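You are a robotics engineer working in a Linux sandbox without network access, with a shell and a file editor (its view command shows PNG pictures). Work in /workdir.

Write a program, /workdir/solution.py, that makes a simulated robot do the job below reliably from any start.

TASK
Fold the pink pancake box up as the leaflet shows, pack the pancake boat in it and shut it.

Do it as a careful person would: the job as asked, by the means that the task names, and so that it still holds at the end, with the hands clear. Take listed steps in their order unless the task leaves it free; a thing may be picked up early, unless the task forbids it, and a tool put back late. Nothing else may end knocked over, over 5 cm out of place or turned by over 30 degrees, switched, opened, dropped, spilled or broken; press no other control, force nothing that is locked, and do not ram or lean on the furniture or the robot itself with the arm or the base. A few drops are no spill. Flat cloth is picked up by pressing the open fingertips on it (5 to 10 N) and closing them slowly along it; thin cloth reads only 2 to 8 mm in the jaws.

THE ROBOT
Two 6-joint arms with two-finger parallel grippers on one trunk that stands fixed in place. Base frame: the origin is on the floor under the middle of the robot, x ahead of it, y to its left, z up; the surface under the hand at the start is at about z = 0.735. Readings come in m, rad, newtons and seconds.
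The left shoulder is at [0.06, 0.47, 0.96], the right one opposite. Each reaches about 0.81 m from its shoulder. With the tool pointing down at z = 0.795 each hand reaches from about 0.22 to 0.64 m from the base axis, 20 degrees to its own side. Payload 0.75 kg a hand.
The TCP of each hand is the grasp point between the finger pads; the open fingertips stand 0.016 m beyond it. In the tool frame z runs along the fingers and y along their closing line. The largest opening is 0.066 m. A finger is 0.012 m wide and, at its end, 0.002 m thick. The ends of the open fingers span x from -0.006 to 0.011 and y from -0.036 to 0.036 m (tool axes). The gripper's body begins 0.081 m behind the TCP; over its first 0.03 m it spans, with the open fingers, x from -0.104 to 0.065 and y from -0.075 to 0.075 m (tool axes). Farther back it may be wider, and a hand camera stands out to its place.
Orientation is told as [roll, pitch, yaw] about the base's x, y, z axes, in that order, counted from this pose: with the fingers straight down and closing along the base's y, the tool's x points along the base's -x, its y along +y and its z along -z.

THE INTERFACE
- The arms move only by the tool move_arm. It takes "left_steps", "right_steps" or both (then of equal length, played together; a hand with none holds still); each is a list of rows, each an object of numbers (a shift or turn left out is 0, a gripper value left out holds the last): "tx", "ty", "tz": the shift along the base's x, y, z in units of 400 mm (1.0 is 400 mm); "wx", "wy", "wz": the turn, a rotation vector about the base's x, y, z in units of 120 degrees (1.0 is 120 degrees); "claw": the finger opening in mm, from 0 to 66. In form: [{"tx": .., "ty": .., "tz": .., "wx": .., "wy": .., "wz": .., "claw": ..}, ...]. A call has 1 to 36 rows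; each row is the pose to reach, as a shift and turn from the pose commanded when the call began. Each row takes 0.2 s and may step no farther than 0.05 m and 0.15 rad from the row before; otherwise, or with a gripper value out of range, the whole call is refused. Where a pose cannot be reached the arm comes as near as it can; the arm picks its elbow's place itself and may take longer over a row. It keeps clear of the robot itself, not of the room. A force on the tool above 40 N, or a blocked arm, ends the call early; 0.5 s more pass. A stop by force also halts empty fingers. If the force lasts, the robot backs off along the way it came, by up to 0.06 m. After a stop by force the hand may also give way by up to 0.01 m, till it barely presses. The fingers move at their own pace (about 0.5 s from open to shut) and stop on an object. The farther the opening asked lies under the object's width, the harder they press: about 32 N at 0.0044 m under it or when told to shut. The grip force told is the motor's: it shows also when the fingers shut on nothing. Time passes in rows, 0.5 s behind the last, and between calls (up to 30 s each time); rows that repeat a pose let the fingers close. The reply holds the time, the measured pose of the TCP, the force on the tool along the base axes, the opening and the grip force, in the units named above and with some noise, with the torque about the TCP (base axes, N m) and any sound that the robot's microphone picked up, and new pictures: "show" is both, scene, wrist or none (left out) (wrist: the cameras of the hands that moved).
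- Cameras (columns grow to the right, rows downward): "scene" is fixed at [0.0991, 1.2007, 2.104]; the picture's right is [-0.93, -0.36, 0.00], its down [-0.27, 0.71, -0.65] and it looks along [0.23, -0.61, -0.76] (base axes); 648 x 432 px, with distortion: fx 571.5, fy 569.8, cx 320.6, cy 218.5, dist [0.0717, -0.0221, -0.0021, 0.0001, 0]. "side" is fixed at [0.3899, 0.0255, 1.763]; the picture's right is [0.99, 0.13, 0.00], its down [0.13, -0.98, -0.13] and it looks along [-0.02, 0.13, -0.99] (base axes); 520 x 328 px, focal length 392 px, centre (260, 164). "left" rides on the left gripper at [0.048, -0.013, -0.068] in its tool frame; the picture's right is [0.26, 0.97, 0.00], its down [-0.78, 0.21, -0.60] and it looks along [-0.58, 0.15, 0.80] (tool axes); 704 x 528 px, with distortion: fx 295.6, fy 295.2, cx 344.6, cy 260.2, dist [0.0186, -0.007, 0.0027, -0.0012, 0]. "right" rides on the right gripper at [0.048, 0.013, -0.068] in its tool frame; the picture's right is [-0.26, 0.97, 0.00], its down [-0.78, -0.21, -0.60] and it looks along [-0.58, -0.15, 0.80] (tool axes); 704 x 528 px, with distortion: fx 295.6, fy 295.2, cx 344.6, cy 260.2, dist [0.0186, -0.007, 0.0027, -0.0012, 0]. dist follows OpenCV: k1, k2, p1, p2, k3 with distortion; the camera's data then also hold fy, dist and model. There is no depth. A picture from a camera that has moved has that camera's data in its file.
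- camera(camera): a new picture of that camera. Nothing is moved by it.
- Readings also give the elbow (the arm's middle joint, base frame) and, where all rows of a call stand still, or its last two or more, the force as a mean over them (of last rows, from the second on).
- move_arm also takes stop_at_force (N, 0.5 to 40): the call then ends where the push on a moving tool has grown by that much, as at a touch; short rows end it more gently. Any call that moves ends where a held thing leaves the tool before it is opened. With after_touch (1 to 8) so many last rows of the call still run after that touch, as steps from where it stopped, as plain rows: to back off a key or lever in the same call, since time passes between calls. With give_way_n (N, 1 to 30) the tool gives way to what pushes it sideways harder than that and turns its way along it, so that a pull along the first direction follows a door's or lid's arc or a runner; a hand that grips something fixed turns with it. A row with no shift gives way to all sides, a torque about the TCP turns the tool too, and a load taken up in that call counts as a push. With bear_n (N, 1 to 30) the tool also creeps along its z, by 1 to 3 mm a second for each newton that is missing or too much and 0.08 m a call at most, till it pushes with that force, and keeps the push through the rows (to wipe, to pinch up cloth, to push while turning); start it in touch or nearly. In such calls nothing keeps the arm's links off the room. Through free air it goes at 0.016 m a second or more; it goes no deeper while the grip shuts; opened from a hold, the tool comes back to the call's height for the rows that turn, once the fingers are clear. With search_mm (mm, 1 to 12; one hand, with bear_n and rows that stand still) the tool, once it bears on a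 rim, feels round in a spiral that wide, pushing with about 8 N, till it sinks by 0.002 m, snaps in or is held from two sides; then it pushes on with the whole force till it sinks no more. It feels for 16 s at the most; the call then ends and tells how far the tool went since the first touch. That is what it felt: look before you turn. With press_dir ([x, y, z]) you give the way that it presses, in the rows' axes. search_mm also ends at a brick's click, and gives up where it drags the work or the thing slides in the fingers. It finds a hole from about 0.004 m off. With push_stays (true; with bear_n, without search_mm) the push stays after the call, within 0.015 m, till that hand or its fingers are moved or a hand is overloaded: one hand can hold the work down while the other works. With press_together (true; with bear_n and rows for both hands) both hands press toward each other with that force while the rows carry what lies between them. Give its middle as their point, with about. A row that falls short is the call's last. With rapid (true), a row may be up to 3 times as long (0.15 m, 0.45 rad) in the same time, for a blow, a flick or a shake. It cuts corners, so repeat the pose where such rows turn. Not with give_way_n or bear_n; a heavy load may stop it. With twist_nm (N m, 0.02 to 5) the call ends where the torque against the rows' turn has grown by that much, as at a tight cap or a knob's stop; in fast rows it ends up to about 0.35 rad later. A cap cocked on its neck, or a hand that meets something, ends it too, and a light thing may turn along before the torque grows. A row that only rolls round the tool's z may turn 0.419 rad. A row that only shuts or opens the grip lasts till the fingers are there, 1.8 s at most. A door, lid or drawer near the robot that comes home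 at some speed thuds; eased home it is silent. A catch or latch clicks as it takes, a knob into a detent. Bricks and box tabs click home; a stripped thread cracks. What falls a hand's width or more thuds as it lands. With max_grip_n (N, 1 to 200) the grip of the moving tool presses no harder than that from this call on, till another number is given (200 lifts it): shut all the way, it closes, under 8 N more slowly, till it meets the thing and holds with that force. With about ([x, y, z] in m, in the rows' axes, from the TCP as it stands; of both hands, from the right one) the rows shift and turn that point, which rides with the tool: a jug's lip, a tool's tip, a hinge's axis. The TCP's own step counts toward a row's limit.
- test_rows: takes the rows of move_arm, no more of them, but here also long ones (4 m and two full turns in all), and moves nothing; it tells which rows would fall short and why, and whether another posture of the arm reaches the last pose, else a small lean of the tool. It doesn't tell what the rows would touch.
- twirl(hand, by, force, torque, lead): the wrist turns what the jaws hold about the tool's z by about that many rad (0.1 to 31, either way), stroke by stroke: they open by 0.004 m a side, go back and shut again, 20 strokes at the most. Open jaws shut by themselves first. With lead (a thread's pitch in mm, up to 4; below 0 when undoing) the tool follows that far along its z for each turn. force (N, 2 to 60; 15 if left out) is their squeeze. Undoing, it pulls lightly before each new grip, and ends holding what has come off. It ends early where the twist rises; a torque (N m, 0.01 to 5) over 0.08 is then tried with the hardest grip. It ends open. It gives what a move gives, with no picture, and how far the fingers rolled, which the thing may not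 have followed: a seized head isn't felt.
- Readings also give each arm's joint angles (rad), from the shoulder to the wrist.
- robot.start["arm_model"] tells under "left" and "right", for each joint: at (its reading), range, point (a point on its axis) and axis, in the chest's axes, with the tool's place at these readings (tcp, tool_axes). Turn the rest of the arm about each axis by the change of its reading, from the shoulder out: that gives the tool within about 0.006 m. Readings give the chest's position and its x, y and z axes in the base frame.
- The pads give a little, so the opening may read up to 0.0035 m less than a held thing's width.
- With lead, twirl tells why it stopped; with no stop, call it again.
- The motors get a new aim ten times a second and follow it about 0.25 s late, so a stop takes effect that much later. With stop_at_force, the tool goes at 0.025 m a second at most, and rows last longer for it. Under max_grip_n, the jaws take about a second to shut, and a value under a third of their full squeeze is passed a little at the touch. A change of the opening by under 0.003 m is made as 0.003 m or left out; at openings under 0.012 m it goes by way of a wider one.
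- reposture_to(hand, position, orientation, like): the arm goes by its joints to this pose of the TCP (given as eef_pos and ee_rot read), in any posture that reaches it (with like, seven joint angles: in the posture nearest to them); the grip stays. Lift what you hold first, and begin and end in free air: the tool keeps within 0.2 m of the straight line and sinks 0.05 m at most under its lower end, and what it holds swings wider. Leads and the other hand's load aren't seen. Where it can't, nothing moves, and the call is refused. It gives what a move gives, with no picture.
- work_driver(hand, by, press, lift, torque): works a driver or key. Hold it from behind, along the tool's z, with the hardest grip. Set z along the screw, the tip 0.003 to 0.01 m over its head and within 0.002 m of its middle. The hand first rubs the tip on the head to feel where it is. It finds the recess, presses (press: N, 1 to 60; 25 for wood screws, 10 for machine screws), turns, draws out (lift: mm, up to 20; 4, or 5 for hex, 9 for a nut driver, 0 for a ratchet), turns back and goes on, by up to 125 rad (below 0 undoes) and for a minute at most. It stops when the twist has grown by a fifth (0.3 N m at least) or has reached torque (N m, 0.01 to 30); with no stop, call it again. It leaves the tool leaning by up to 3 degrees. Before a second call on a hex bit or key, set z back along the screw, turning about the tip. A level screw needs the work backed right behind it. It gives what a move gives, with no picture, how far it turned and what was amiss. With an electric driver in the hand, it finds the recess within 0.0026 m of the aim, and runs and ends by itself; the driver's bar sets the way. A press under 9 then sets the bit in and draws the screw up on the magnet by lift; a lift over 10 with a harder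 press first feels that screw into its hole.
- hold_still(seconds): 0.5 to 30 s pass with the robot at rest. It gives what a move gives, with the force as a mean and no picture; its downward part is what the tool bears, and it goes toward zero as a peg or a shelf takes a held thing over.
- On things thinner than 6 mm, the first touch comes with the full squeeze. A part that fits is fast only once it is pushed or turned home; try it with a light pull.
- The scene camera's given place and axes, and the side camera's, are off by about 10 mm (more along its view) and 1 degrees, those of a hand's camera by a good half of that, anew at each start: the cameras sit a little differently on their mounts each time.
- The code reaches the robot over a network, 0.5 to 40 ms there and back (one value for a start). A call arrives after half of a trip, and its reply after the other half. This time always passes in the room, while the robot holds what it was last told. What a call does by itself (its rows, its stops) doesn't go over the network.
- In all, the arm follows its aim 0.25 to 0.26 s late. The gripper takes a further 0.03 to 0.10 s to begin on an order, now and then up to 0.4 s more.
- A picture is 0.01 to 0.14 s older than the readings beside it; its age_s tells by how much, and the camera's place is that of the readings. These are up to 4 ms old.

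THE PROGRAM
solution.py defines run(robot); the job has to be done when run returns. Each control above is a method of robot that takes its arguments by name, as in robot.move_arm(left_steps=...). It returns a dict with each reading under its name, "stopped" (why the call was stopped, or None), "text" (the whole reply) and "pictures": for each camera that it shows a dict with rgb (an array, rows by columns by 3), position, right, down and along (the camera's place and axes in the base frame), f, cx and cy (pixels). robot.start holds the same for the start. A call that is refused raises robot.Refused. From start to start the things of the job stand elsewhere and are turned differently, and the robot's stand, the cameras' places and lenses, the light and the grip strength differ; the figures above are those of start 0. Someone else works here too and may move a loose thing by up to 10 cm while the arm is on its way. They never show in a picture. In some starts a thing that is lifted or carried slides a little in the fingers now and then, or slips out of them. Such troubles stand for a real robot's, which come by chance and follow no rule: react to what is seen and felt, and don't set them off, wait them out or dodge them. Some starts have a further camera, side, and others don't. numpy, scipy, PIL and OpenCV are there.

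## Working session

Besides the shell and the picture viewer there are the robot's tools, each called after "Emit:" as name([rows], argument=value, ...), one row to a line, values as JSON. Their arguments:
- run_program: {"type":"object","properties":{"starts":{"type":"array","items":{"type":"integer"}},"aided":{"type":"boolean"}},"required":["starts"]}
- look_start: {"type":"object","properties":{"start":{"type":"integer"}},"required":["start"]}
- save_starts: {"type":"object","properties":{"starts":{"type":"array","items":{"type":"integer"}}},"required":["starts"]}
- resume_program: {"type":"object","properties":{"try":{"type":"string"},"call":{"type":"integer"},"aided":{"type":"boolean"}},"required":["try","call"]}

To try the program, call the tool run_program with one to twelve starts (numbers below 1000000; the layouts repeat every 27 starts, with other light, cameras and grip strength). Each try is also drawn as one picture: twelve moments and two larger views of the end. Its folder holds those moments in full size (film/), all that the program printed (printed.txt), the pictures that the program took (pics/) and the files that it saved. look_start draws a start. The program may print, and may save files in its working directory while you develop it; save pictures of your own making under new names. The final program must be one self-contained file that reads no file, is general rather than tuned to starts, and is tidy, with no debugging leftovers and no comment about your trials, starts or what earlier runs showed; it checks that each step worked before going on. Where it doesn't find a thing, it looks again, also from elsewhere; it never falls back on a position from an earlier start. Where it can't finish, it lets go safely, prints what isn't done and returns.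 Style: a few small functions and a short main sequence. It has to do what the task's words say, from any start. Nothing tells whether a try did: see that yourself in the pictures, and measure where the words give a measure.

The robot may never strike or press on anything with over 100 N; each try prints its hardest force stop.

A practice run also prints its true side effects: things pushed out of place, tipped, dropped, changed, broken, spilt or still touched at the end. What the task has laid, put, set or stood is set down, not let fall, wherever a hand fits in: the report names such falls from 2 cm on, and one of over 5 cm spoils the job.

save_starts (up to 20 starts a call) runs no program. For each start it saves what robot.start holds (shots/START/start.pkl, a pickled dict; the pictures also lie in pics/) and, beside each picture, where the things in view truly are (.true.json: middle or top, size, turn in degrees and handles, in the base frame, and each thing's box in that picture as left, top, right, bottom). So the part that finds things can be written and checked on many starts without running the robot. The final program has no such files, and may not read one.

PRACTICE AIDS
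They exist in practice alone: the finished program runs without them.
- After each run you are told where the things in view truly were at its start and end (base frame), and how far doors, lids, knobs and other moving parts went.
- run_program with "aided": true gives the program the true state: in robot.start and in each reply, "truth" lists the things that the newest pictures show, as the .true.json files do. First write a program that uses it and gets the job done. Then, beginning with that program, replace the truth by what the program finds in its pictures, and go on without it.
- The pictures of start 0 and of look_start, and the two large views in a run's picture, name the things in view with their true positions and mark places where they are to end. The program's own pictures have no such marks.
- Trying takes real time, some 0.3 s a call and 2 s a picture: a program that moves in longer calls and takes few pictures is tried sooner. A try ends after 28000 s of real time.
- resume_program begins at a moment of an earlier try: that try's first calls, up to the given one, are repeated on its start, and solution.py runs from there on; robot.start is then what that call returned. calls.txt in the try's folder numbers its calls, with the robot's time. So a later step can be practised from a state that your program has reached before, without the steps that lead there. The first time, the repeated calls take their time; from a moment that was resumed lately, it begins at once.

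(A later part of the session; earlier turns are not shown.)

Emit:
resume_program(try="050_start10", call=231, aided=true)

```text
start 10: the program crashed; ended at 821 s after 157 calls; force stops 0; side effects: none; picture: runs/052_start10/film.png
truly, at the start (base frame, m): pink pancake box middle [0.305, 0.002, 0.736], turned -92.0 degrees; pancake boat middle [0.484, -0.24, 0.753], turned 55.0 degrees; pink pancake box inside top [0.309, 0.001, 0.738], turned -92.0 degrees; pink pancake box left outer wall middle [0.309, 0.129, 0.736], turned to -0.0 degrees (shut 90.0, open 0.0); pink pancake box left back ear middle [0.395, 0.12, 0.736], turned to 0.0 degrees (shut 90.0, open 0.0); pink pancake box left wall top middle [0.31, 0.161, 0.736], turned to 0.0 degrees (shut 90.0, open 0.0); pink pancake box left inner wall middle [0.311, 0.193, 0.736], turned to 0.0 degrees (shut 90.0, open 0.0); pink pancake box right inner wall middle [0.3, -0.19, 0.736], turned to 0.0 degrees (shut 90.0, open 0.0); pink pancake box back wall middle [0.393, -0.001, 0.736], turned to -0.0 degrees (shut 90.0, open 0.0); pink pancake box left front ear middle [0.222, 0.125, 0.736], turned to -0.0 degrees (shut 90.0, open 0.0); pink pancake box right wall top middle [0.301, -0.158, 0.736], turned to 0.0 degrees (shut 90.0, open 0.0); pink pancake box left lid wing middle [0.484, 0.105, 0.736], turned to 0.0 degrees (shut 90.0, open 0.0); pink pancake box right outer wall middle [0.302, -0.126, 0.736], turned to -0.0 degrees (shut 90.0, open 0.0); pink pancake box front wall middle [0.218, 0.004, 0.736], turned to 0.0 degrees (shut 90.0, open 0.0); pink pancake box right back ear middle [0.389, -0.122, 0.736], turned to 0.0 degrees (shut 90.0, open 0.0); pink pancake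 box lid middle [0.48, -0.003, 0.736], turned to -0.0 degrees (shut 90.0, open 0.0)
truly, at the end (base frame, m): pink pancake box middle [0.367, -0.004, 0.736], turned -91.0 degrees; pancake boat middle [0.38, -0.008, 0.756], turned 88.0 degrees; pink pancake box inside top [0.371, -0.004, 0.738], turned -91.0 degrees; pink pancake box right lid wing middle [0.374, -0.094, 0.833], turned to 84.4 degrees (shut 90.0, open 0.0); pink pancake box right wall top middle [0.365, -0.1, 0.795], turned to 81.5 degrees (shut 90.0, open 0.0); pink pancake box right front ear middle [0.332, -0.099, 0.764], turned to 89.5 degrees (shut 90.0, open 0.0); pink pancake box right outer wall middle [0.365, -0.103, 0.766], turned to 89.6 degrees (shut 90.0, open 0.0); pink pancake box right inner wall middle [0.365, -0.096, 0.767], turned to 97.7 degrees (shut 90.0, open 0.0); pink pancake box left lid wing middle [0.378, 0.085, 0.834], turned to 82.1 degrees (shut 90.0, open 0.0); pink pancake box right back ear middle [0.398, -0.1, 0.764], turned to 89.5 degrees (shut 90.0, open 0.0); pink pancake box left wall top middle [0.369, 0.091, 0.794], turned to 90.7 degrees (shut 90.0, open 0.0); pink pancake box left front ear middle [0.336, 0.091, 0.764], turned to 89.5 degrees (shut 90.0, open 0.0); pink pancake box left outer wall middle [0.369, 0.094, 0.766], turned to 89.5 degrees (shut 90.0, open 0.0); pink pancake box left inner wall middle [0.369, 0.087, 0.766], turned to 88.6 degrees (shut 90.0, open 0.0); pink pancake box tuck flap middle [0.352, -0.004, 0.914], turned to -0.0 degrees (shut 90.0, open 0.0); pink pancake box lid middle [0.395, -0.005, 0.844], turned to 30.1 degrees (shut 90.0, open 0.0)
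truly, parts that move: pink pancake box left outer wall turns from 90 (shut) to 0 (open) degrees: -0 at the start, -0.1 to 90.7 on the way, 89.5 at the end; pink pancake box left back ear turns from 90 (shut) to 0 (open) degrees: 0 at the start, 0 to 98.2 on the way, 89.5 at the end; pink pancake box left wall top turns from 90 (shut) to 0 (open) degrees: 0 at the start, 0 to 98.8 on the way, 90.7 at the end; pink pancake box left inner wall turns from 90 (shut) to 0 (open) degrees: 0 at the start, 0 to 108.9 on the way, 88.6 at the end; pink pancake box right inner wall turns from 90 (shut) to 0 (open) degrees: 0 at the start, 0 to 108.5 on the way, 97.7 at the end; pink pancake box back wall turns from 90 (shut) to 0 (open) degrees: -0 at the start, -0 to 89.7 on the way, 89.7 at the end; pink pancake box left front ear turns from 90 (shut) to 0 (open) degrees: -0 at the start, -0 to 103.6 on the way, 89.5 at the end; pink pancake box right wall top turns from 90 (shut) to 0 (open) degrees: 0 at the start, 0 to 94.3 on the way, 81.5 at the end
       ~^^^^^^^^^
  File "solution.py", line 1165, in achieve
    inspect(rig, expected)
    ~~~~~~~^^^^^^^^^^^^^^^
  File "solution.py", line 1294, in inspect
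    before = rig.box, dict(rig.angles); _inspect(rig, expected)
                                        ~~~~~~~~^^^^^^^^^^^^^^^
  File "solution.py", line 690, in inspect
    rig.move({arm: route(arm, beside(rig.box, arm, LOOKOUT), 66) for arm in free_arms(rig)})
    ~~~~~~~~^^^^^^^^^^^^^^^^^^^^^^^^^^^^^^^^^^^^^^^^^^^^^^^^^^^^^^^^^^^^^^^^^^^^^^^^^^^^^^^^
  File "solution.py", line 303, in move
    self.play({arm: arm.lead(arm.trace(waypoints, speed)) for arm, waypoints in paths.items()})
    ~~~~~~~~~^^^^^^^^^^^^^^^^^^^^^^^^^^^^^^^^^^^^^^^^^^^^^^^^^^^^^^^^^^^^^^^^^^^^^^^^^^^^^^^^^^
  File "solution.py", line 281, in play
    aims = self.after_stop(stop, aims)
  File "solution.py", line 298, in after_stop
    raise Mishap(stop)
<run_path>.Mishap: left hand out of reach, approached as far as the arm can

During handling of the above exception, another exception occurred:

Traceback (most recent call last):
  File "solution.py", line 1340, in run
    say('FAILED', where(), reason); recover(rig, reason)
                                    ~~~~~~~^^^^^^^^^^^^^
  File "solution.py", line 1314, in recover
    def recover(rig, reason): say('RECOVER', reason); _recover(rig, reason)
                                                      ~~~~~~~~^^^^^^^^^^^^^
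  File "solution.py", line 1153, in recover
    let_go(rig, arm, min(66, arm.width + 24))
    ~~~~~~^^^^^^^^^^^^^^^^^^^^^^^^^^^^^^^^^^^
  File "solution.py", line 650, in let_go
    rig.move({arm: [arm.goal, at(arm.goal, claw=claw), arm.goal, arm.goal @ shift(z=-back)]}, 12, free=False)
    ~~~~~~~~^^^^^^^^^^^^^^^^^^^^^^^^^^^^^^^^^^^^^^^^^^^^^^^^^^^^^^^^^^^^^^^^^^^^^^^^^^^^^^^^^^^^^^^^^^^^^^^^^
  File "solution.py", line 303, in move
    self.play({arm: arm.lead(arm.trace(waypoints, speed)) for arm, waypoints in paths.items()})
    ~~~~~~~~~^^^^^^^^^^^^^^^^^^^^^^^^^^^^^^^^^^^^^^^^^^^^^^^^^^^^^^^^^^^^^^^^^^^^^^^^^^^^^^^^^^
  File "solution.py", line 281, in play
    aims = self.after_stop(stop, aims)
  File "solution.py", line 298, in after_stop
    raise Mishap(stop)
<run_path>.Mishap: right hand out of reach, approached as far as the arm can
```

```bash
cd /workdir; ls; wc -l prog/*; cat lg.sh mk.sh; cat prog/x.py; ./lg.sh | tail -80
```

```text
__pycache__
keep
lg.sh
lp.sh
mk.sh
pics
prog
runs
shots
solution.py
src
start0
tmp
  324 prog/a_core.py
  258 prog/b_see.py
  161 prog/c_move.py
  205 prog/d_fold.py
  197 prog/e_lid.py
   74 prog/f_main.py
    5 prog/x.py
  123 prog/z_dev.py
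 1347 total
#!/bin/sh
# lg.sh [grep] [run number]
cd /workdir/runs; n=${2:-$(ls -d */ | tail -1 | cut -c1-3)}; for d in ${n}_*; do echo "== $d"; grep -E "${1:-.}" $d/log.txt; done
#!/bin/sh
# mk.sh [extra dev files in prog/]
cd /workdir/prog; cat a_core.py b_see.py c_move.py d_fold.py e_lid.py f_main.py "$@" > ../solution.py; python3 -m py_compile ../solution.py
RESUME,STOP=('050_start10',8),13
_work=work
def work(rig,arm,w,speed):
    _work(rig,arm,w,speed)
    if not any(k in where() for k in ('fold_front_ear','prise','lift_side')): state(rig,where().split('/')[-1],['side'])
== 052_start10
#231 0s STEP 8 fold_side
#237 488s hold_back:870 moved -0,-0,-0.1 t0 LbE=89 b=28 LfE=100 RfE=101 f=82 |l [66 96 49] e[-1 1 -2] F[14 -11 -3] w20.5 |r [-33 -147 151] e[1 1 1] F[-2 -2 0] w65.8
#240 495s hold_back:874 moved 3,3,2.2 t0 b=87 RbE=102 |l [23 98 32] e[4 3 0] F[6 -5 21] w2.0 |r [-33 -147 152] e[1 1 2] F[-1 -2 1] w65.8
#242 496s see[fold_side] 0.98 box 375,1,4.4 err -0.3,1.1,-0.0 b=86(87)
#252 536s see[fold_side] 0.98 box 371,1,2.7 err -0.0,-0.1,-0.1 RW=28 RR=0(1) RI=11(15)
#257 556s roll_side:908 moved 0,0,0.1 t0 RfE=91 RI=62 LbE=92 RW=90 RR=94 LfE=103 RbE=92 f=85 |l [24 93 31] e[2 3 0] F[2 -2 24] w2.0 |r [-24 -84 16] e[1 1 2] F[2 1 5] w29.5
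#259 557s roll_side:909 moved -1,0,0.1 t0 RI=104 RR=71 RbE=90 |l [24 93 31] e[2 3 0] F[3 0 25] w2.0 |r [-24 -92 16] e[1 2 2] F[3 7 -3] w13.0
#262 560s roll_side:911 moved 0,1,0.1 t0 RI=108 |l [24 94 31] e[2 4 -1] F[2 -1 23] w2.0 |r [-24 -94 16] e[1 0 2] F[-1 -1 10] w8.5
#271 572s SOUND heard: click, click
#272 572s press_tabs:921 moved -1,1,0.1 t0 RR=81 RI=98 |l [24 94 31] e[2 4 -1] F[4 -2 22] w2.0 |r [-27 -93 63] e[-2 -1 2] F[1 1 24] w0.0
#274 574s press_tabs:922 moved -1,1,0.1 t0 |l [24 94 31] e[2 4 -1] F[3 -1 24] w2.0 |r [-25 -91 76] e[0 1 0] F[0 0 -5] w0.0
#278 583s see[achieve] 0.95 box 367,1,1.2 err -0.8,0.7,0.1 RfE=88(90) RbE=89(90) RW=94(90) RR=90(82) RI=90(98)
#278 583s STEP 9 fold_side
#282 593s hold_side:886 moved 1,-1,-0.1 t0 f=88 LfE=100 |l [-19 152 152] e[1 1 2] F[3 -2 -2] w66.0 |r [-25 -94 26] e[0 1 1] F[-4 -4 2] w30.0
#285 596s hold_side:888 moved 2,0,-0.1 t0 |l [-18 152 152] e[1 1 2] F[1 -2 -2] w66.0 |r [-24 -94 26] e[1 1 1] F[5 6 9] w8.3
#287 597s see[fold_side] 0.97 box 369,0,1.0 err 0.5,-1.4,0.0 b=87(87) RR=90(82) RI=90(98)
#297 638s see[fold_side] 0.97 box 368,-2,0.8 err 0.1,-0.5,0.4 LW=25 LR=5(3) LI=14(16) RI=90(98)
#304 659s roll_side:908 moved -1,1,-0.4 t0 LfE=93 LI=57 LW=90 LR=99 |l [-23 85 17] e[2 0 3] F[0 -1 5] w29.3 |r [-26 -94 26] e[-1 -2 1] F[0 1 12] w8.3
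#306 661s roll_side:909 moved -0,-0,-0.4 t0 LfE=90 LI=101 LR=72 LbE=90 |l [-23 93 18] e[2 -1 4] F[4 -7 0] w14.0 |r [-26 -95 26] e[-1 -3 1] F[0 0 11] w8.3
#309 663s roll_side:911 moved -0,-0,-0.4 t0 LI=109 |l [-22 94 18] e[3 0 4] F[-2 6 15] w8.3 |r [-26 -95 26] e[-1 -3 1] F[2 1 11] w8.3
#310 664s SOUND heard: click, click
#316 673s press_tabs:921 moved -0,-0,-0.4 t0 LR=91 LI=90 |l [-30 93 62] e[-5 0 1] F[0 2 23] w0.0 |r [-26 -95 25] e[-1 -3 0] F[1 1 10] w8.3
#318 675s press_tabs:922 moved -0,-0,-0.4 t0 |l [-29 91 75] e[-4 -2 -1] F[0 0 -6] w0.0 |r [-26 -95 26] e[-1 -3 1] F[0 0 12] w8.3
#322 684s see[achieve] 0.93 box 369,-3,0.6 err 0.6,-0.3,0.2 LfE=90(90) LW=95(90) LR=90(91) LI=90(89) RR=90(82)
#322 684s STEP 10 set_lid_back
#328 695s hold_side:886 moved -1,0,-0.2 t0 b=89 |l [-20 150 151] e[2 -1 1] F[-2 1 0] w66.0 |r [-24 -95 25] e[1 0 0] F[-3 -5 3] w30.0
#331 698s hold_side:888 moved -1,-2,-0.2 t0 |l [-20 150 151] e[3 -1 1] F[-2 1 0] w66.0 |r [-24 -96 25] e[1 -1 0] F[5 5 10] w8.3
#333 700s see[set_lid_back] 0.92 box 371,-7,0.5 err 2.9,-2.6,0.1 RI=90(98)
#339 712s set_lid_back:1063 moved -3,3,-0.1 t0 lid=-37 b=86 |l [126 43 139] e[-1 -7 2] F[-9 8 0] w0.0 |r [-27 -92 25] e[0 -1 0] F[7 6 9] w8.3
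#342 721s set_lid_back:1065 moved -5,2,-0.6 t0 lid=-20 b=89 |l [31 49 159] e[1 -1 0] F[6 -9 0] w0.0 |r [-28 -93 25] e[-1 -2 0] F[3 2 12] w8.3
#346 731s see[achieve] 0.92 box 366,-6,0.1 err -0.6,-0.1,-0.3 lid=-16(-20) RR=90(82)
#346 731s STEP 11 pack
#348 738s boat 478,-253,89.8 err 1.9,1.5,0
#350 745s boat 479,-254,89.8 err 0.5,0.5,0
#354 752s boat width 48.5
#358 762s boat width 48.3
#362 768s boat 378,-9,89.5 err -1.0,2.0,0
#366 773s see[achieve] 0.82 box 365,-4,0.2 err -1.0,0.1,-0.2 RR=90(82)
#366 773s STEP 12 tuck_wings
#380 810s REACH achieve:1165 left hand out of reach, approached as far as the arm can row 15 (row 15: the arm can't take that pose from this posture; short by 0.008 m and 0.122 rad)
#380 810s REACH achieve:1165 right hand out of reach, approached as far as the arm can row 15 (row 15: the arm can't take that pose from this posture; short by 0.007 m and 0.087 rad)
#382 811s FAILED left hand out of reach, approached as far as the arm can
#382 811s RECOVER left hand out of reach, approached as far as the arm can
#386 819s REACH recover:1314/recover:1153 right hand out of reach, approached as far as the arm can row 5 (row 5: the arm can't take that pose from this posture; short by 0.009 m and 0.0 rad)
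```

```bash
cd /workdir; cat prog/a_core.py prog/c_move.py
```

```text
"""Fold the pink pancake box, pack the pancake boat in it and shut it.

Places on the box are in mm and degrees, from the middle of its floor: u toward the lid, v to the left, z up from the table.
"""
import re

import cv2
import numpy as np
from scipy.ndimage import map_coordinates
from scipy.optimize import least_squares
from scipy.spatial.transform import Rotation

MM = 1e-3
UP = np.array([0.0, 0.0, 1.0])
TABLE = 0.735


class Mishap(Exception):
    """A step went wrong and may be tried again."""


class Unfinished(Exception):
    """The job cannot be finished."""


# ---------------------------------------------------------------- geometry

inv, norm = np.linalg.inv, np.linalg.norm


def unit(v):
    return v / norm(v, axis=-1, keepdims=True)


def heading(angle):
    return np.array([np.cos(np.radians(angle)), np.sin(np.radians(angle)), 0])


def rotation(vec):
    return cv2.Rodrigues(np.asarray(vec, float))[0]


def frame(R=np.eye(3), p=(0, 0, 0)):
    T = np.eye(4)
    T[:3, :3], T[:3, 3] = R, p
    return T


def twist(x):
    return frame(rotation(x[:3]), x[3:6])


def hinge(axis, point, angle):
    R = rotation(np.multiply(axis, angle))
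    return frame(R, point - R @ point)


def about(axis, point, angle):
    return hinge(axis, np.array(point) * MM, np.radians(angle))


def shift(u=0, v=0, z=0):
    return frame(p=np.array([u, v, z]) * MM)


def flat(u, v, yaw=0):
    return shift(u, v) @ about(UP, (0, 0, 0), yaw)


def yaw_of(pose):
    return np.degrees(np.arctan2(-pose[0, 1], pose[1, 1]))


def apply(T, points):
    return np.asarray(points) @ T[:3, :3].T + T[:3, 3]


def gap(A, B):
    """Shift and turn that lead from pose A to pose B."""
    return B[:3, 3] - A[:3, 3], Rotation.from_matrix(B[:3, :3] @ A[:3, :3].T).as_rotvec()


def near(A, B, distance, angle):
    move, turn = gap(A, B)
    return norm(move) < distance * MM and norm(turn) < np.radians(angle)


def blend(A, B, k):
    move, turn = gap(A, B)
    return frame(rotation(turn * k) @ A[:3, :3], A[:3, 3] + move * k)


def raised(pose, height):
    return shift(z=height) @ pose


def lifted(pose, height):
    return raised(pose, max(0, height - pose[2, 3] / MM))


# ---------------------------------------------------------------- arms

DOWN = np.diag([-1.0, 1.0, -1.0])
TIP = np.array([3.4, 0.0, 16.0]) * MM                       # between the fingertips, in the tool's frame
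JOINTS = [0, 1, 3, 4, 5, 6]
SLACK = np.array([1, 1.2, 1.5, 4, 3, 6]) * MM               # per joint, rad: changes too small to chase,
DROOP = np.array([0, -14.7, -8.7, 0, 0, 0]) * MM            # sag under the arm's weight,
DEAD_BAND = np.array([3.1, 11.8, 8.2, 2.2, 3, 2.8]) * MM    # and lag from friction
STIFFNESS = np.array([70, 240, 230, 30, 100, 10])           # N m / rad


def hand(u, v, z, spin=0, lean=0, toward=0):
    """Fingertip pose: the wrist leans toward the heading `toward`."""
    R = rotation(np.radians(lean) * heading(toward + 90)) @ rotation(np.radians(spin) * UP) @ DOWN
    return frame(R, np.array([u, v, z]) * MM)


def mirrored(arm, u, v, z, spin=0, lean=0, toward=0):
    """A pose given for the left hand, or its mirror image for the right one."""
    return hand(u, arm.side * v, z, arm.side * spin, lean, arm.side * toward)


def finger(pose, side, claw):
    """Hand pose that puts the inner edge of one fingertip (side +1 or -1 along the tool's y) at `pose`."""
    return pose @ shift(v=-side * claw / 2)


def at(pose, push=(0, 0, 0), claw=None):
    """A waypoint: the pose, the force to push with there, and the opening (as before if left out)."""
    return pose if isinstance(pose, tuple) else (pose, np.array(push, float), claw)


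class Arm:
    """One arm, with a model of its soft joints. Poses are those of the point between the fingertips."""

    def __init__(self, name, start):
        model, chest, picture = start["arm_model"][name], np.array(start["chest position"]), start["pictures"][name]
        self.name, self.side = name, 1 if name == "left" else -1
        self.axes = unit(np.array(model["axis"])[JOINTS])
        self.points = np.array(model["point"])[JOINTS] + chest
        self.limits = np.array(model["range"])[JOINTS]
        self.q0 = np.array(model["at"])[JOINTS]
        R = Rotation.from_matrix(np.transpose(model["tool_axes"])).as_matrix()
        self.tip0 = frame(R, model["tcp"] + chest + R @ TIP)
        self.base, self.zero = frame(p=-TABLE * UP), np.zeros(6)
        self.read(start)
        R = Rotation.from_matrix(np.transpose([picture["right"], picture["down"], picture["along"]])).as_matrix()
        self.mount = inv(self.chain(self.q)[0]) @ frame(R, picture["position"])
        self.balance = white_balance(picture["rgb"])
        self.aim, self.trim, self.claw, self.holding = self.q, np.zeros(6), 66, False
        self.relax()

    def relax(self):
        self.goal, self.way, self.push = self.pose(), np.zeros(6), np.zeros(3)

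    def chain(self, q):
        """Fingertip pose and Jacobian at these joint angles."""
        T, axes, points = np.eye(4), [], []
        for axis, point, angle in zip(self.axes, self.points, q - self.q0):
            axes.append(T[:3, :3] @ axis)
            points.append(apply(T, point))
            T = T @ hinge(axis, point, angle)
        T = T @ self.tip0
        return T, np.hstack([np.cross(axes, T[:3, 3] - points), axes]).T

    def solve(self, goal, q):
        for _ in range(40):
            T, J = self.chain(q)
            miss = np.concatenate(gap(T, goal))
            if np.abs(miss).max() < 1e-5:
                return q
            step = np.linalg.solve(J.T @ J + 1e-6 * np.eye(6), J.T @ miss)
            q = q + step / max(1, np.abs(step).max() / 0.3)
        return None

    def read(self, reply):
        R = Rotation.from_euler("xyz", reply[self.name + "_ee_rot"]).as_matrix() @ DOWN
        q = np.array(reply[self.name + "_joint angles"])[JOINTS]
        exact = self.solve(frame(R, reply[self.name + "_eef_pos"] + R @ TIP), q)
        self.q = q if exact is None else exact
        self.width = reply[self.name + "_width"] / MM

    def pose(self):
        return self.base @ self.chain(self.q + self.zero)[0]

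    def reaches(self, pose):
        """Whether the elbow stays bent and the shoulder clear of its stop."""
        wrist = apply(inv(self.base) @ pose, [0, 0, -0.216]) - self.points[1]
        return np.arccos(min(1, norm(wrist) / 0.606)) + min(0, np.arcsin(unit(wrist)[2])) > np.radians(12.3)

    def joints(self, goal, start):
        q = self.solve(inv(self.base) @ goal, start + self.zero)
        if q is None or np.any(np.abs(q - self.zero - self.limits.mean(1)) > np.ptp(self.limits, axis=1) / 2 - 0.03):
            raise Mishap(f"the {self.name} hand cannot reach {goal[:3, 3].round(3)}")
        return q - self.zero

    def lag(self, q):
        """How far the aim must lead the joints to hold them at q with the wanted push."""
        T, J = self.chain(q)
        lever = J[2] + np.cross(J[3:].T, -0.16 * T[:3, 2])[:, 2]
        load = np.array([1, lever[1] / -0.4, lever[2] / -0.265, 1, 1, 1])
        return load * (DROOP + DEAD_BAND * self.way) + J[:3].T @ self.push / STIFFNESS

    def trace(self, waypoints, speed):
        """Rows through waypoints, at most `speed` mm apart and easing into the last."""
        path = [(self.goal, self.push, self.claw)]
        for left, point in enumerate(waypoints, 1 - len(waypoints)):
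            (A, a, c), (B, b, d) = path[-1], at(point)
            d = c if d is None else d
            move, turn = map(norm, gap(A, B))
            count = np.ceil(max(move / MM / speed, turn / min(0.1, 0.012 * speed), norm(b - a) / 4, abs(d - c) / 20, 1e-6))
            steps = np.arange(1, count + 1)
            if left == 0 and move / count > 6 * MM:
                steps = np.r_[steps[:-1], count - 0.4, count - 0.12, count]
            path += [(blend(A, B, k), a + (b - a) * k, c + (d - c) * k) for k in steps / count]
        return path[1:]

    def lead(self, path):
        """Joint aims and openings that follow a path of (pose, push, claw)."""
        chain = [self.joints(self.goal, self.q) if self.push.any() else self.q]
        for pose, _, _ in path:
            chain.append(self.joints(pose, chain[-1]))
        q, aims = chain[0], []
        for last, wanted, (self.goal, self.push, self.claw) in zip(chain, chain[1:], path):
            moving = np.abs(wanted - q) > SLACK
            self.way = np.where(moving, np.sign(wanted - q), self.way)
            self.trim = self.trim * np.exp(-np.abs(wanted - last) / 0.1)
            q = np.where(moving, wanted, q)
            aims.append((wanted + self.lag(wanted) + self.trim, self.claw))
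        return aims

    def learn(self, before):
        """Trim the aims by how far the joints really trail them."""
        surprise = self.aim - self.q - self.lag(self.q) - self.trim
        telling = ((self.q - before) * self.way > MM) | (surprise * self.way > 0)
        self.trim = np.clip(self.trim + 0.8 * surprise * telling, -0.015, 0.015)

    def rows(self, aims):
        tcp = frame(p=-TIP)
        first, rows = self.chain(self.aim)[0] @ tcp, []
        for aim, claw in aims:
            move, turn = gap(first, self.chain(aim)[0] @ tcp)
            values = np.r_[move / 0.4, turn / np.radians(120), np.clip(claw, 0, 66)]
            rows.append(dict(zip(("tx", "ty", "tz", "wx", "wy", "wz", "claw"), values.tolist())))
        return rows


class Rig:
    """Both arms, and what is known of the box: its pose and the angles of the creases that have been worked."""

    def __init__(self, robot):
        self.robot, self.clicks = robot, 0
        self.arms = self.left, self.right = Arm("left", robot.start), Arm("right", robot.start)
        self.box, self.angles = np.eye(4), {}

    def other(self, arm):
        return self.right if arm is self.left else self.left

    def note(self, reply):
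        self.clicks += reply["text"].count("click")
        for arm in self.arms:
            arm.read(reply)
        return reply["stopped"] or next((key for key in reply if "out of reach" in key), None)

    def sync(self, arm):
        """Order the arm to where it is, so that later shifts count from a known aim."""
        for _ in range(3):
            arm.aim = arm.q + DROOP
            tcp = arm.chain(arm.aim)[0] @ frame(p=-TIP)
            turn = Rotation.from_matrix(tcp[:3, :3] @ DOWN).as_euler("xyz")
            if not self.note(self.robot.reposture_to(hand=arm.name, position=tcp[:3, 3].tolist(), orientation=turn.tolist(), like=np.insert(arm.aim, 2, 0).tolist())):
                return

    def play(self, aims, **options):
        """Send joint aims, 36 rows a call."""
        while aims:
            count = min(36, max(map(len, aims.values())))
            part = {arm: (a + a[-1:] * count)[:count] for arm, a in aims.items()}
            stop = self.note(self.robot.move_arm(**{arm.name + "_steps": arm.rows(a) for arm, a in part.items()}, **options))
            if stop:
                aims = self.after_stop(stop, aims)
                continue
            for arm in part:
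                arm.aim = part[arm][-1][0]
            aims = {arm: a[count:] for arm, a in aims.items() if a[count:]}

    def after_stop(self, stop, aims):
        """A stop drops both arms' aims. Gives the rows left, if card only sprang out of fingers that were not to hold it."""
        aims = {arm: aims.get(arm, [(arm.aim, arm.claw)]) for arm in self.arms}
        sprung = re.search(r"row (\d+) \((\w+) hand\): the held thing left", stop)
        for arm in self.arms:
            self.sync(arm)
        if sprung and not getattr(self, sprung[2]).holding:
            aims = {arm: a[min(int(sprung[1]), len(a)) - 1:] for arm, a in aims.items()}
            return {arm: [((arm.aim + a[0][0]) / 2, a[0][1])] + a for arm, a in aims.items()}
        for arm in self.arms:
            arm.relax()
        raise Mishap(stop)

    def move(self, paths, speed=25, free=True):
        """Lead hands through waypoints; `free` tells that they end touching nothing."""
        before = {arm: arm.q for arm in paths}
        self.play({arm: arm.lead(arm.trace(waypoints, speed)) for arm, waypoints in paths.items()})
        for arm in paths:
            arm.holding &= arm.claw == 0
            if free and not arm.push.any():
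                arm.learn(before[arm])

    def settle(self, arm):
        """Creep until the fingertips are where they should be."""
        for _ in range(3):
            if not near(arm.pose(), arm.goal, 1.2, 10):
                self.move({arm: [arm.goal]})

    def grip(self, arm, claw, **options):
        arm.claw, arm.holding = claw, arm.holding and claw == 0
        self.play({arm: [(arm.aim, claw)] * 3}, **options)

    def wait(self, seconds):
        self.note(self.robot.hold_still(seconds=seconds))

    def look(self, arm):
        return View(self.robot.camera(camera=arm.name)["pictures"][arm.name], arm)


# ---------------------------------------------------------------- getting about

FLAT_PLACE, TRAY_PLACE = flat(298, 0), flat(372, 0)


def route(arm, pose, claw, height=85):
    """Waypoints over the walls to a pose; the hand turns at that end of the way which is farther out."""
    A, B = lifted(arm.goal, height), lifted(pose, height)
    spot = max(A, B, key=lambda T: arm.side * T[1, 3])[:3, 3]
    turns = [A, B] if near(A, B, 2000, 125) else [A, mirrored(arm, 0, 0, 0, 0, 20, 90), B]
    return [A] + [frame(T[:3, :3], spot) for T in turns] + [at(B, claw=claw), pose]


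def travel(rig, arm, pose, claw, height=85):
    """Go to a pose given in the box's frame."""
    rig.move({arm: route(arm, rig.box @ pose, claw, height)})
    rig.settle(arm)


def placed(rig, waypoints):
    return [(rig.box @ pose, rig.box[:3, :3] @ push, claw) for pose, push, claw in map(at, waypoints)]


def work(rig, arm, waypoints, speed):
    """Work on the card with one hand while the other, if it holds the card, braces against its pushes."""
    path, other = arm.trace(placed(rig, waypoints), speed), rig.other(arm)
    aims = {arm: arm.lead(path)}
    if other.push[2] < -5 and (other.push[:2].any() or any(push[:2].any() for _, push, _ in path)):
        aims[other] = other.lead([(other.goal, np.r_[-0.7 * push[:2], other.push[2]], other.claw) for _, push, _ in path])
    rig.play(aims)


def both(rig, waypoints, speed):
    """Lead the hands along mirrored ways, so that their pushes on the box cancel."""
    rig.move({arm: placed(rig, waypoints(arm)) for arm in rig.arms}, speed, free=False)


def hold(rig, arm, pose, force=16, claw=0, height=85):
    """Pin the card to the table."""
    travel(rig, arm, raised(pose, 6), claw, height)
    rig.move({arm: placed(rig, [pose, at(pose, -force * UP)])}, 4)


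def check_pinch(arm):
    if not 1 < arm.width < 15:
        raise Mishap(f"the {arm.name} hand missed the card")
    arm.holding = True


def pinch(rig, arm, pose, claw, height=85):
    """Slide the open fingers over the card's edge and shut them on its faces."""
    travel(rig, arm, pose @ shift(z=-45), claw, height)
    work(rig, arm, [pose], 10)
    rig.grip(arm, 0)
    check_pinch(arm)


def bring_back(rig, arm):
    """Slide the box back to its place with the hand that pinches it."""
    if not near(rig.box, TRAY_PLACE, 8, 3):
        rig.move({arm: [TRAY_PLACE @ inv(rig.box) @ arm.goal]}, 8, free=False)
        rig.box = TRAY_PLACE


def let_go(rig, arm, claw=36, back=50):
    """Stop pushing, open, and draw the fingers back along themselves."""
    rig.move({arm: [arm.goal, at(arm.goal, claw=claw), arm.goal, arm.goal @ shift(z=-back)]}, 12, free=False)


def leave(rig, arm, height=85):
    rig.move({arm: [arm.goal, lifted(arm.goal, height)]}, free=False)


# ---------------------------------------------------------------- keeping track of the box

LOOKOUT = (-15, 150, 150, -90, 20, 90)
CALIBRATION_VIEWS = [(20, 120, 150, 0, 20, 130), (0, 130, 90, -60, 25, 90), (20, 122, 110, -110, 10, 60), (-30, 150, 60, -40, 35, 100),
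                     (30, 120, 100, 10, 35, 60), (-20, 110, 130, -20, 25, 170), (60, 120, 110, -125, 30, 110), (10, 124, 70, -70, 0, 0)]


def beside(box, arm, view):
    """A pose for looking, as near the box as the arm gets with ease."""
    x, y = box[:2, 3] / MM
    return flat(np.clip(x, 300, 360), arm.side * np.clip(arm.side * y, -45, 230)) @ mirrored(arm, *view)


def free_arms(rig):
    return [arm for arm in rig.arms if not arm.push.any()]


def find_box(rig):
    """Search the table for the box, from where the hands are and then from other places."""
    for y in (None, 0, 200, -150):
        if y is not None:
            rig.move({arm: route(arm, beside(flat(320, y), arm, (0, 150, 250, -45, 15, 110)), 66, 250) for arm in free_arms(rig)})
        views = [rig.look(arm) for arm in free_arms(rig)]
        box, angles = fit_box(views, search_box(views, rig.angles), rig.angles)
        if agreement(views, box, angles) > 0.8:
            rig.box = box
            return
    raise Unfinished("the box is not to be seen")


def inspect(rig, expected=()):
    """Look at the box with the free hands and measure its pose and folds; `expected` holds the angles just worked for."""
    for _ in range(2):
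        rig.move({arm: route(arm, beside(rig.box, arm, LOOKOUT), 66) for arm in free_arms(rig)})
        views = [rig.look(arm) for arm in free_arms(rig)]
        box, angles = measure(views, rig.box, rig.angles, dict(expected))
        if agreement(views, box, angles) > 0.8:
            rig.box, rig.angles = box, angles
            return
        find_box(rig)
    raise Unfinished("the box does not look as it should")


def calibrate(rig):
    """Tie both arms to the flat blank; gives how many pictures agreed, for the arm with fewer."""
    fits, counts = [Calibration(arm, rig.box) for arm in rig.arms], []
    rig.move({arm: route(arm, beside(rig.box, arm, CALIBRATION_VIEWS[0]), 66, 150) for arm in rig.arms})
    for view in CALIBRATION_VIEWS:
        rig.move({arm: [beside(rig.box, arm, view)] for arm in rig.arms})
        counts.append([fit.add(rig.look(fit.arm)) for fit in fits])
    as_read = [inv(arm.base) @ rig.box for arm in rig.arms]
    rig.box = flat(*np.mean([[*T[:2, 3] / MM, yaw_of(T)] for T in as_read], 0))
    for arm, T in zip(rig.arms, as_read):
        arm.base = rig.box @ inv(T)
        arm.goal = arm.pose()
    return np.sum(np.array(counts) > 30, 0).min()


def drag(rig, goal):
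    """Press a fingertip of each hand on the flat card and slide it to a place."""
    def touch(arm, box, spot):
        x, y, _ = box[:3, 3] / MM + box[:3, :3] @ (spot[0], arm.side * spot[1], 0)
        return mirrored(arm, x, arm.side * y, 4, 0, 28, np.interp(x, [320, 450], [90, 125]))
    ways = {}
    for arm in rig.arms:
        for spot in ((0, 125), (40, 125), (-40, 125), (-20, 195), (-40, 210), (40, 70), (-35, 70)):
            way = [touch(arm, blend(rig.box, goal, k), spot) for k in np.linspace(0, 1, 8)]
            if all(arm.reaches(pose) and pose[0, 3] > 0.25 for pose in way):
                ways.setdefault(arm, way)
    if not ways:
        raise Unfinished("the box is out of reach")
    rig.move({arm: route(arm, raised(way[0], 6), 0) for arm, way in ways.items()})
    press, paths = -6 * UP, {}
    for arm, way in ways.items():
        pull = press + 2.7 * unit(gap(way[0], way[-1])[0])
        paths[arm] = [way[0], at(way[0], press), *(at(pose, pull) for pose in way), at(way[-1], press), way[-1], raised(way[-1], 4)]
    rig.move(paths, 8, free=False)


def slide(rig, goal):
    for _ in range(9):
        if near(rig.box, goal, 6, 2):
            return
        drag(rig, blend(rig.box, goal, min(1, 0.14 / norm(gap(rig.box, goal)[0]))))
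        inspect(rig)
    raise Unfinished("the blank does not slide to where both hands reach it")
```

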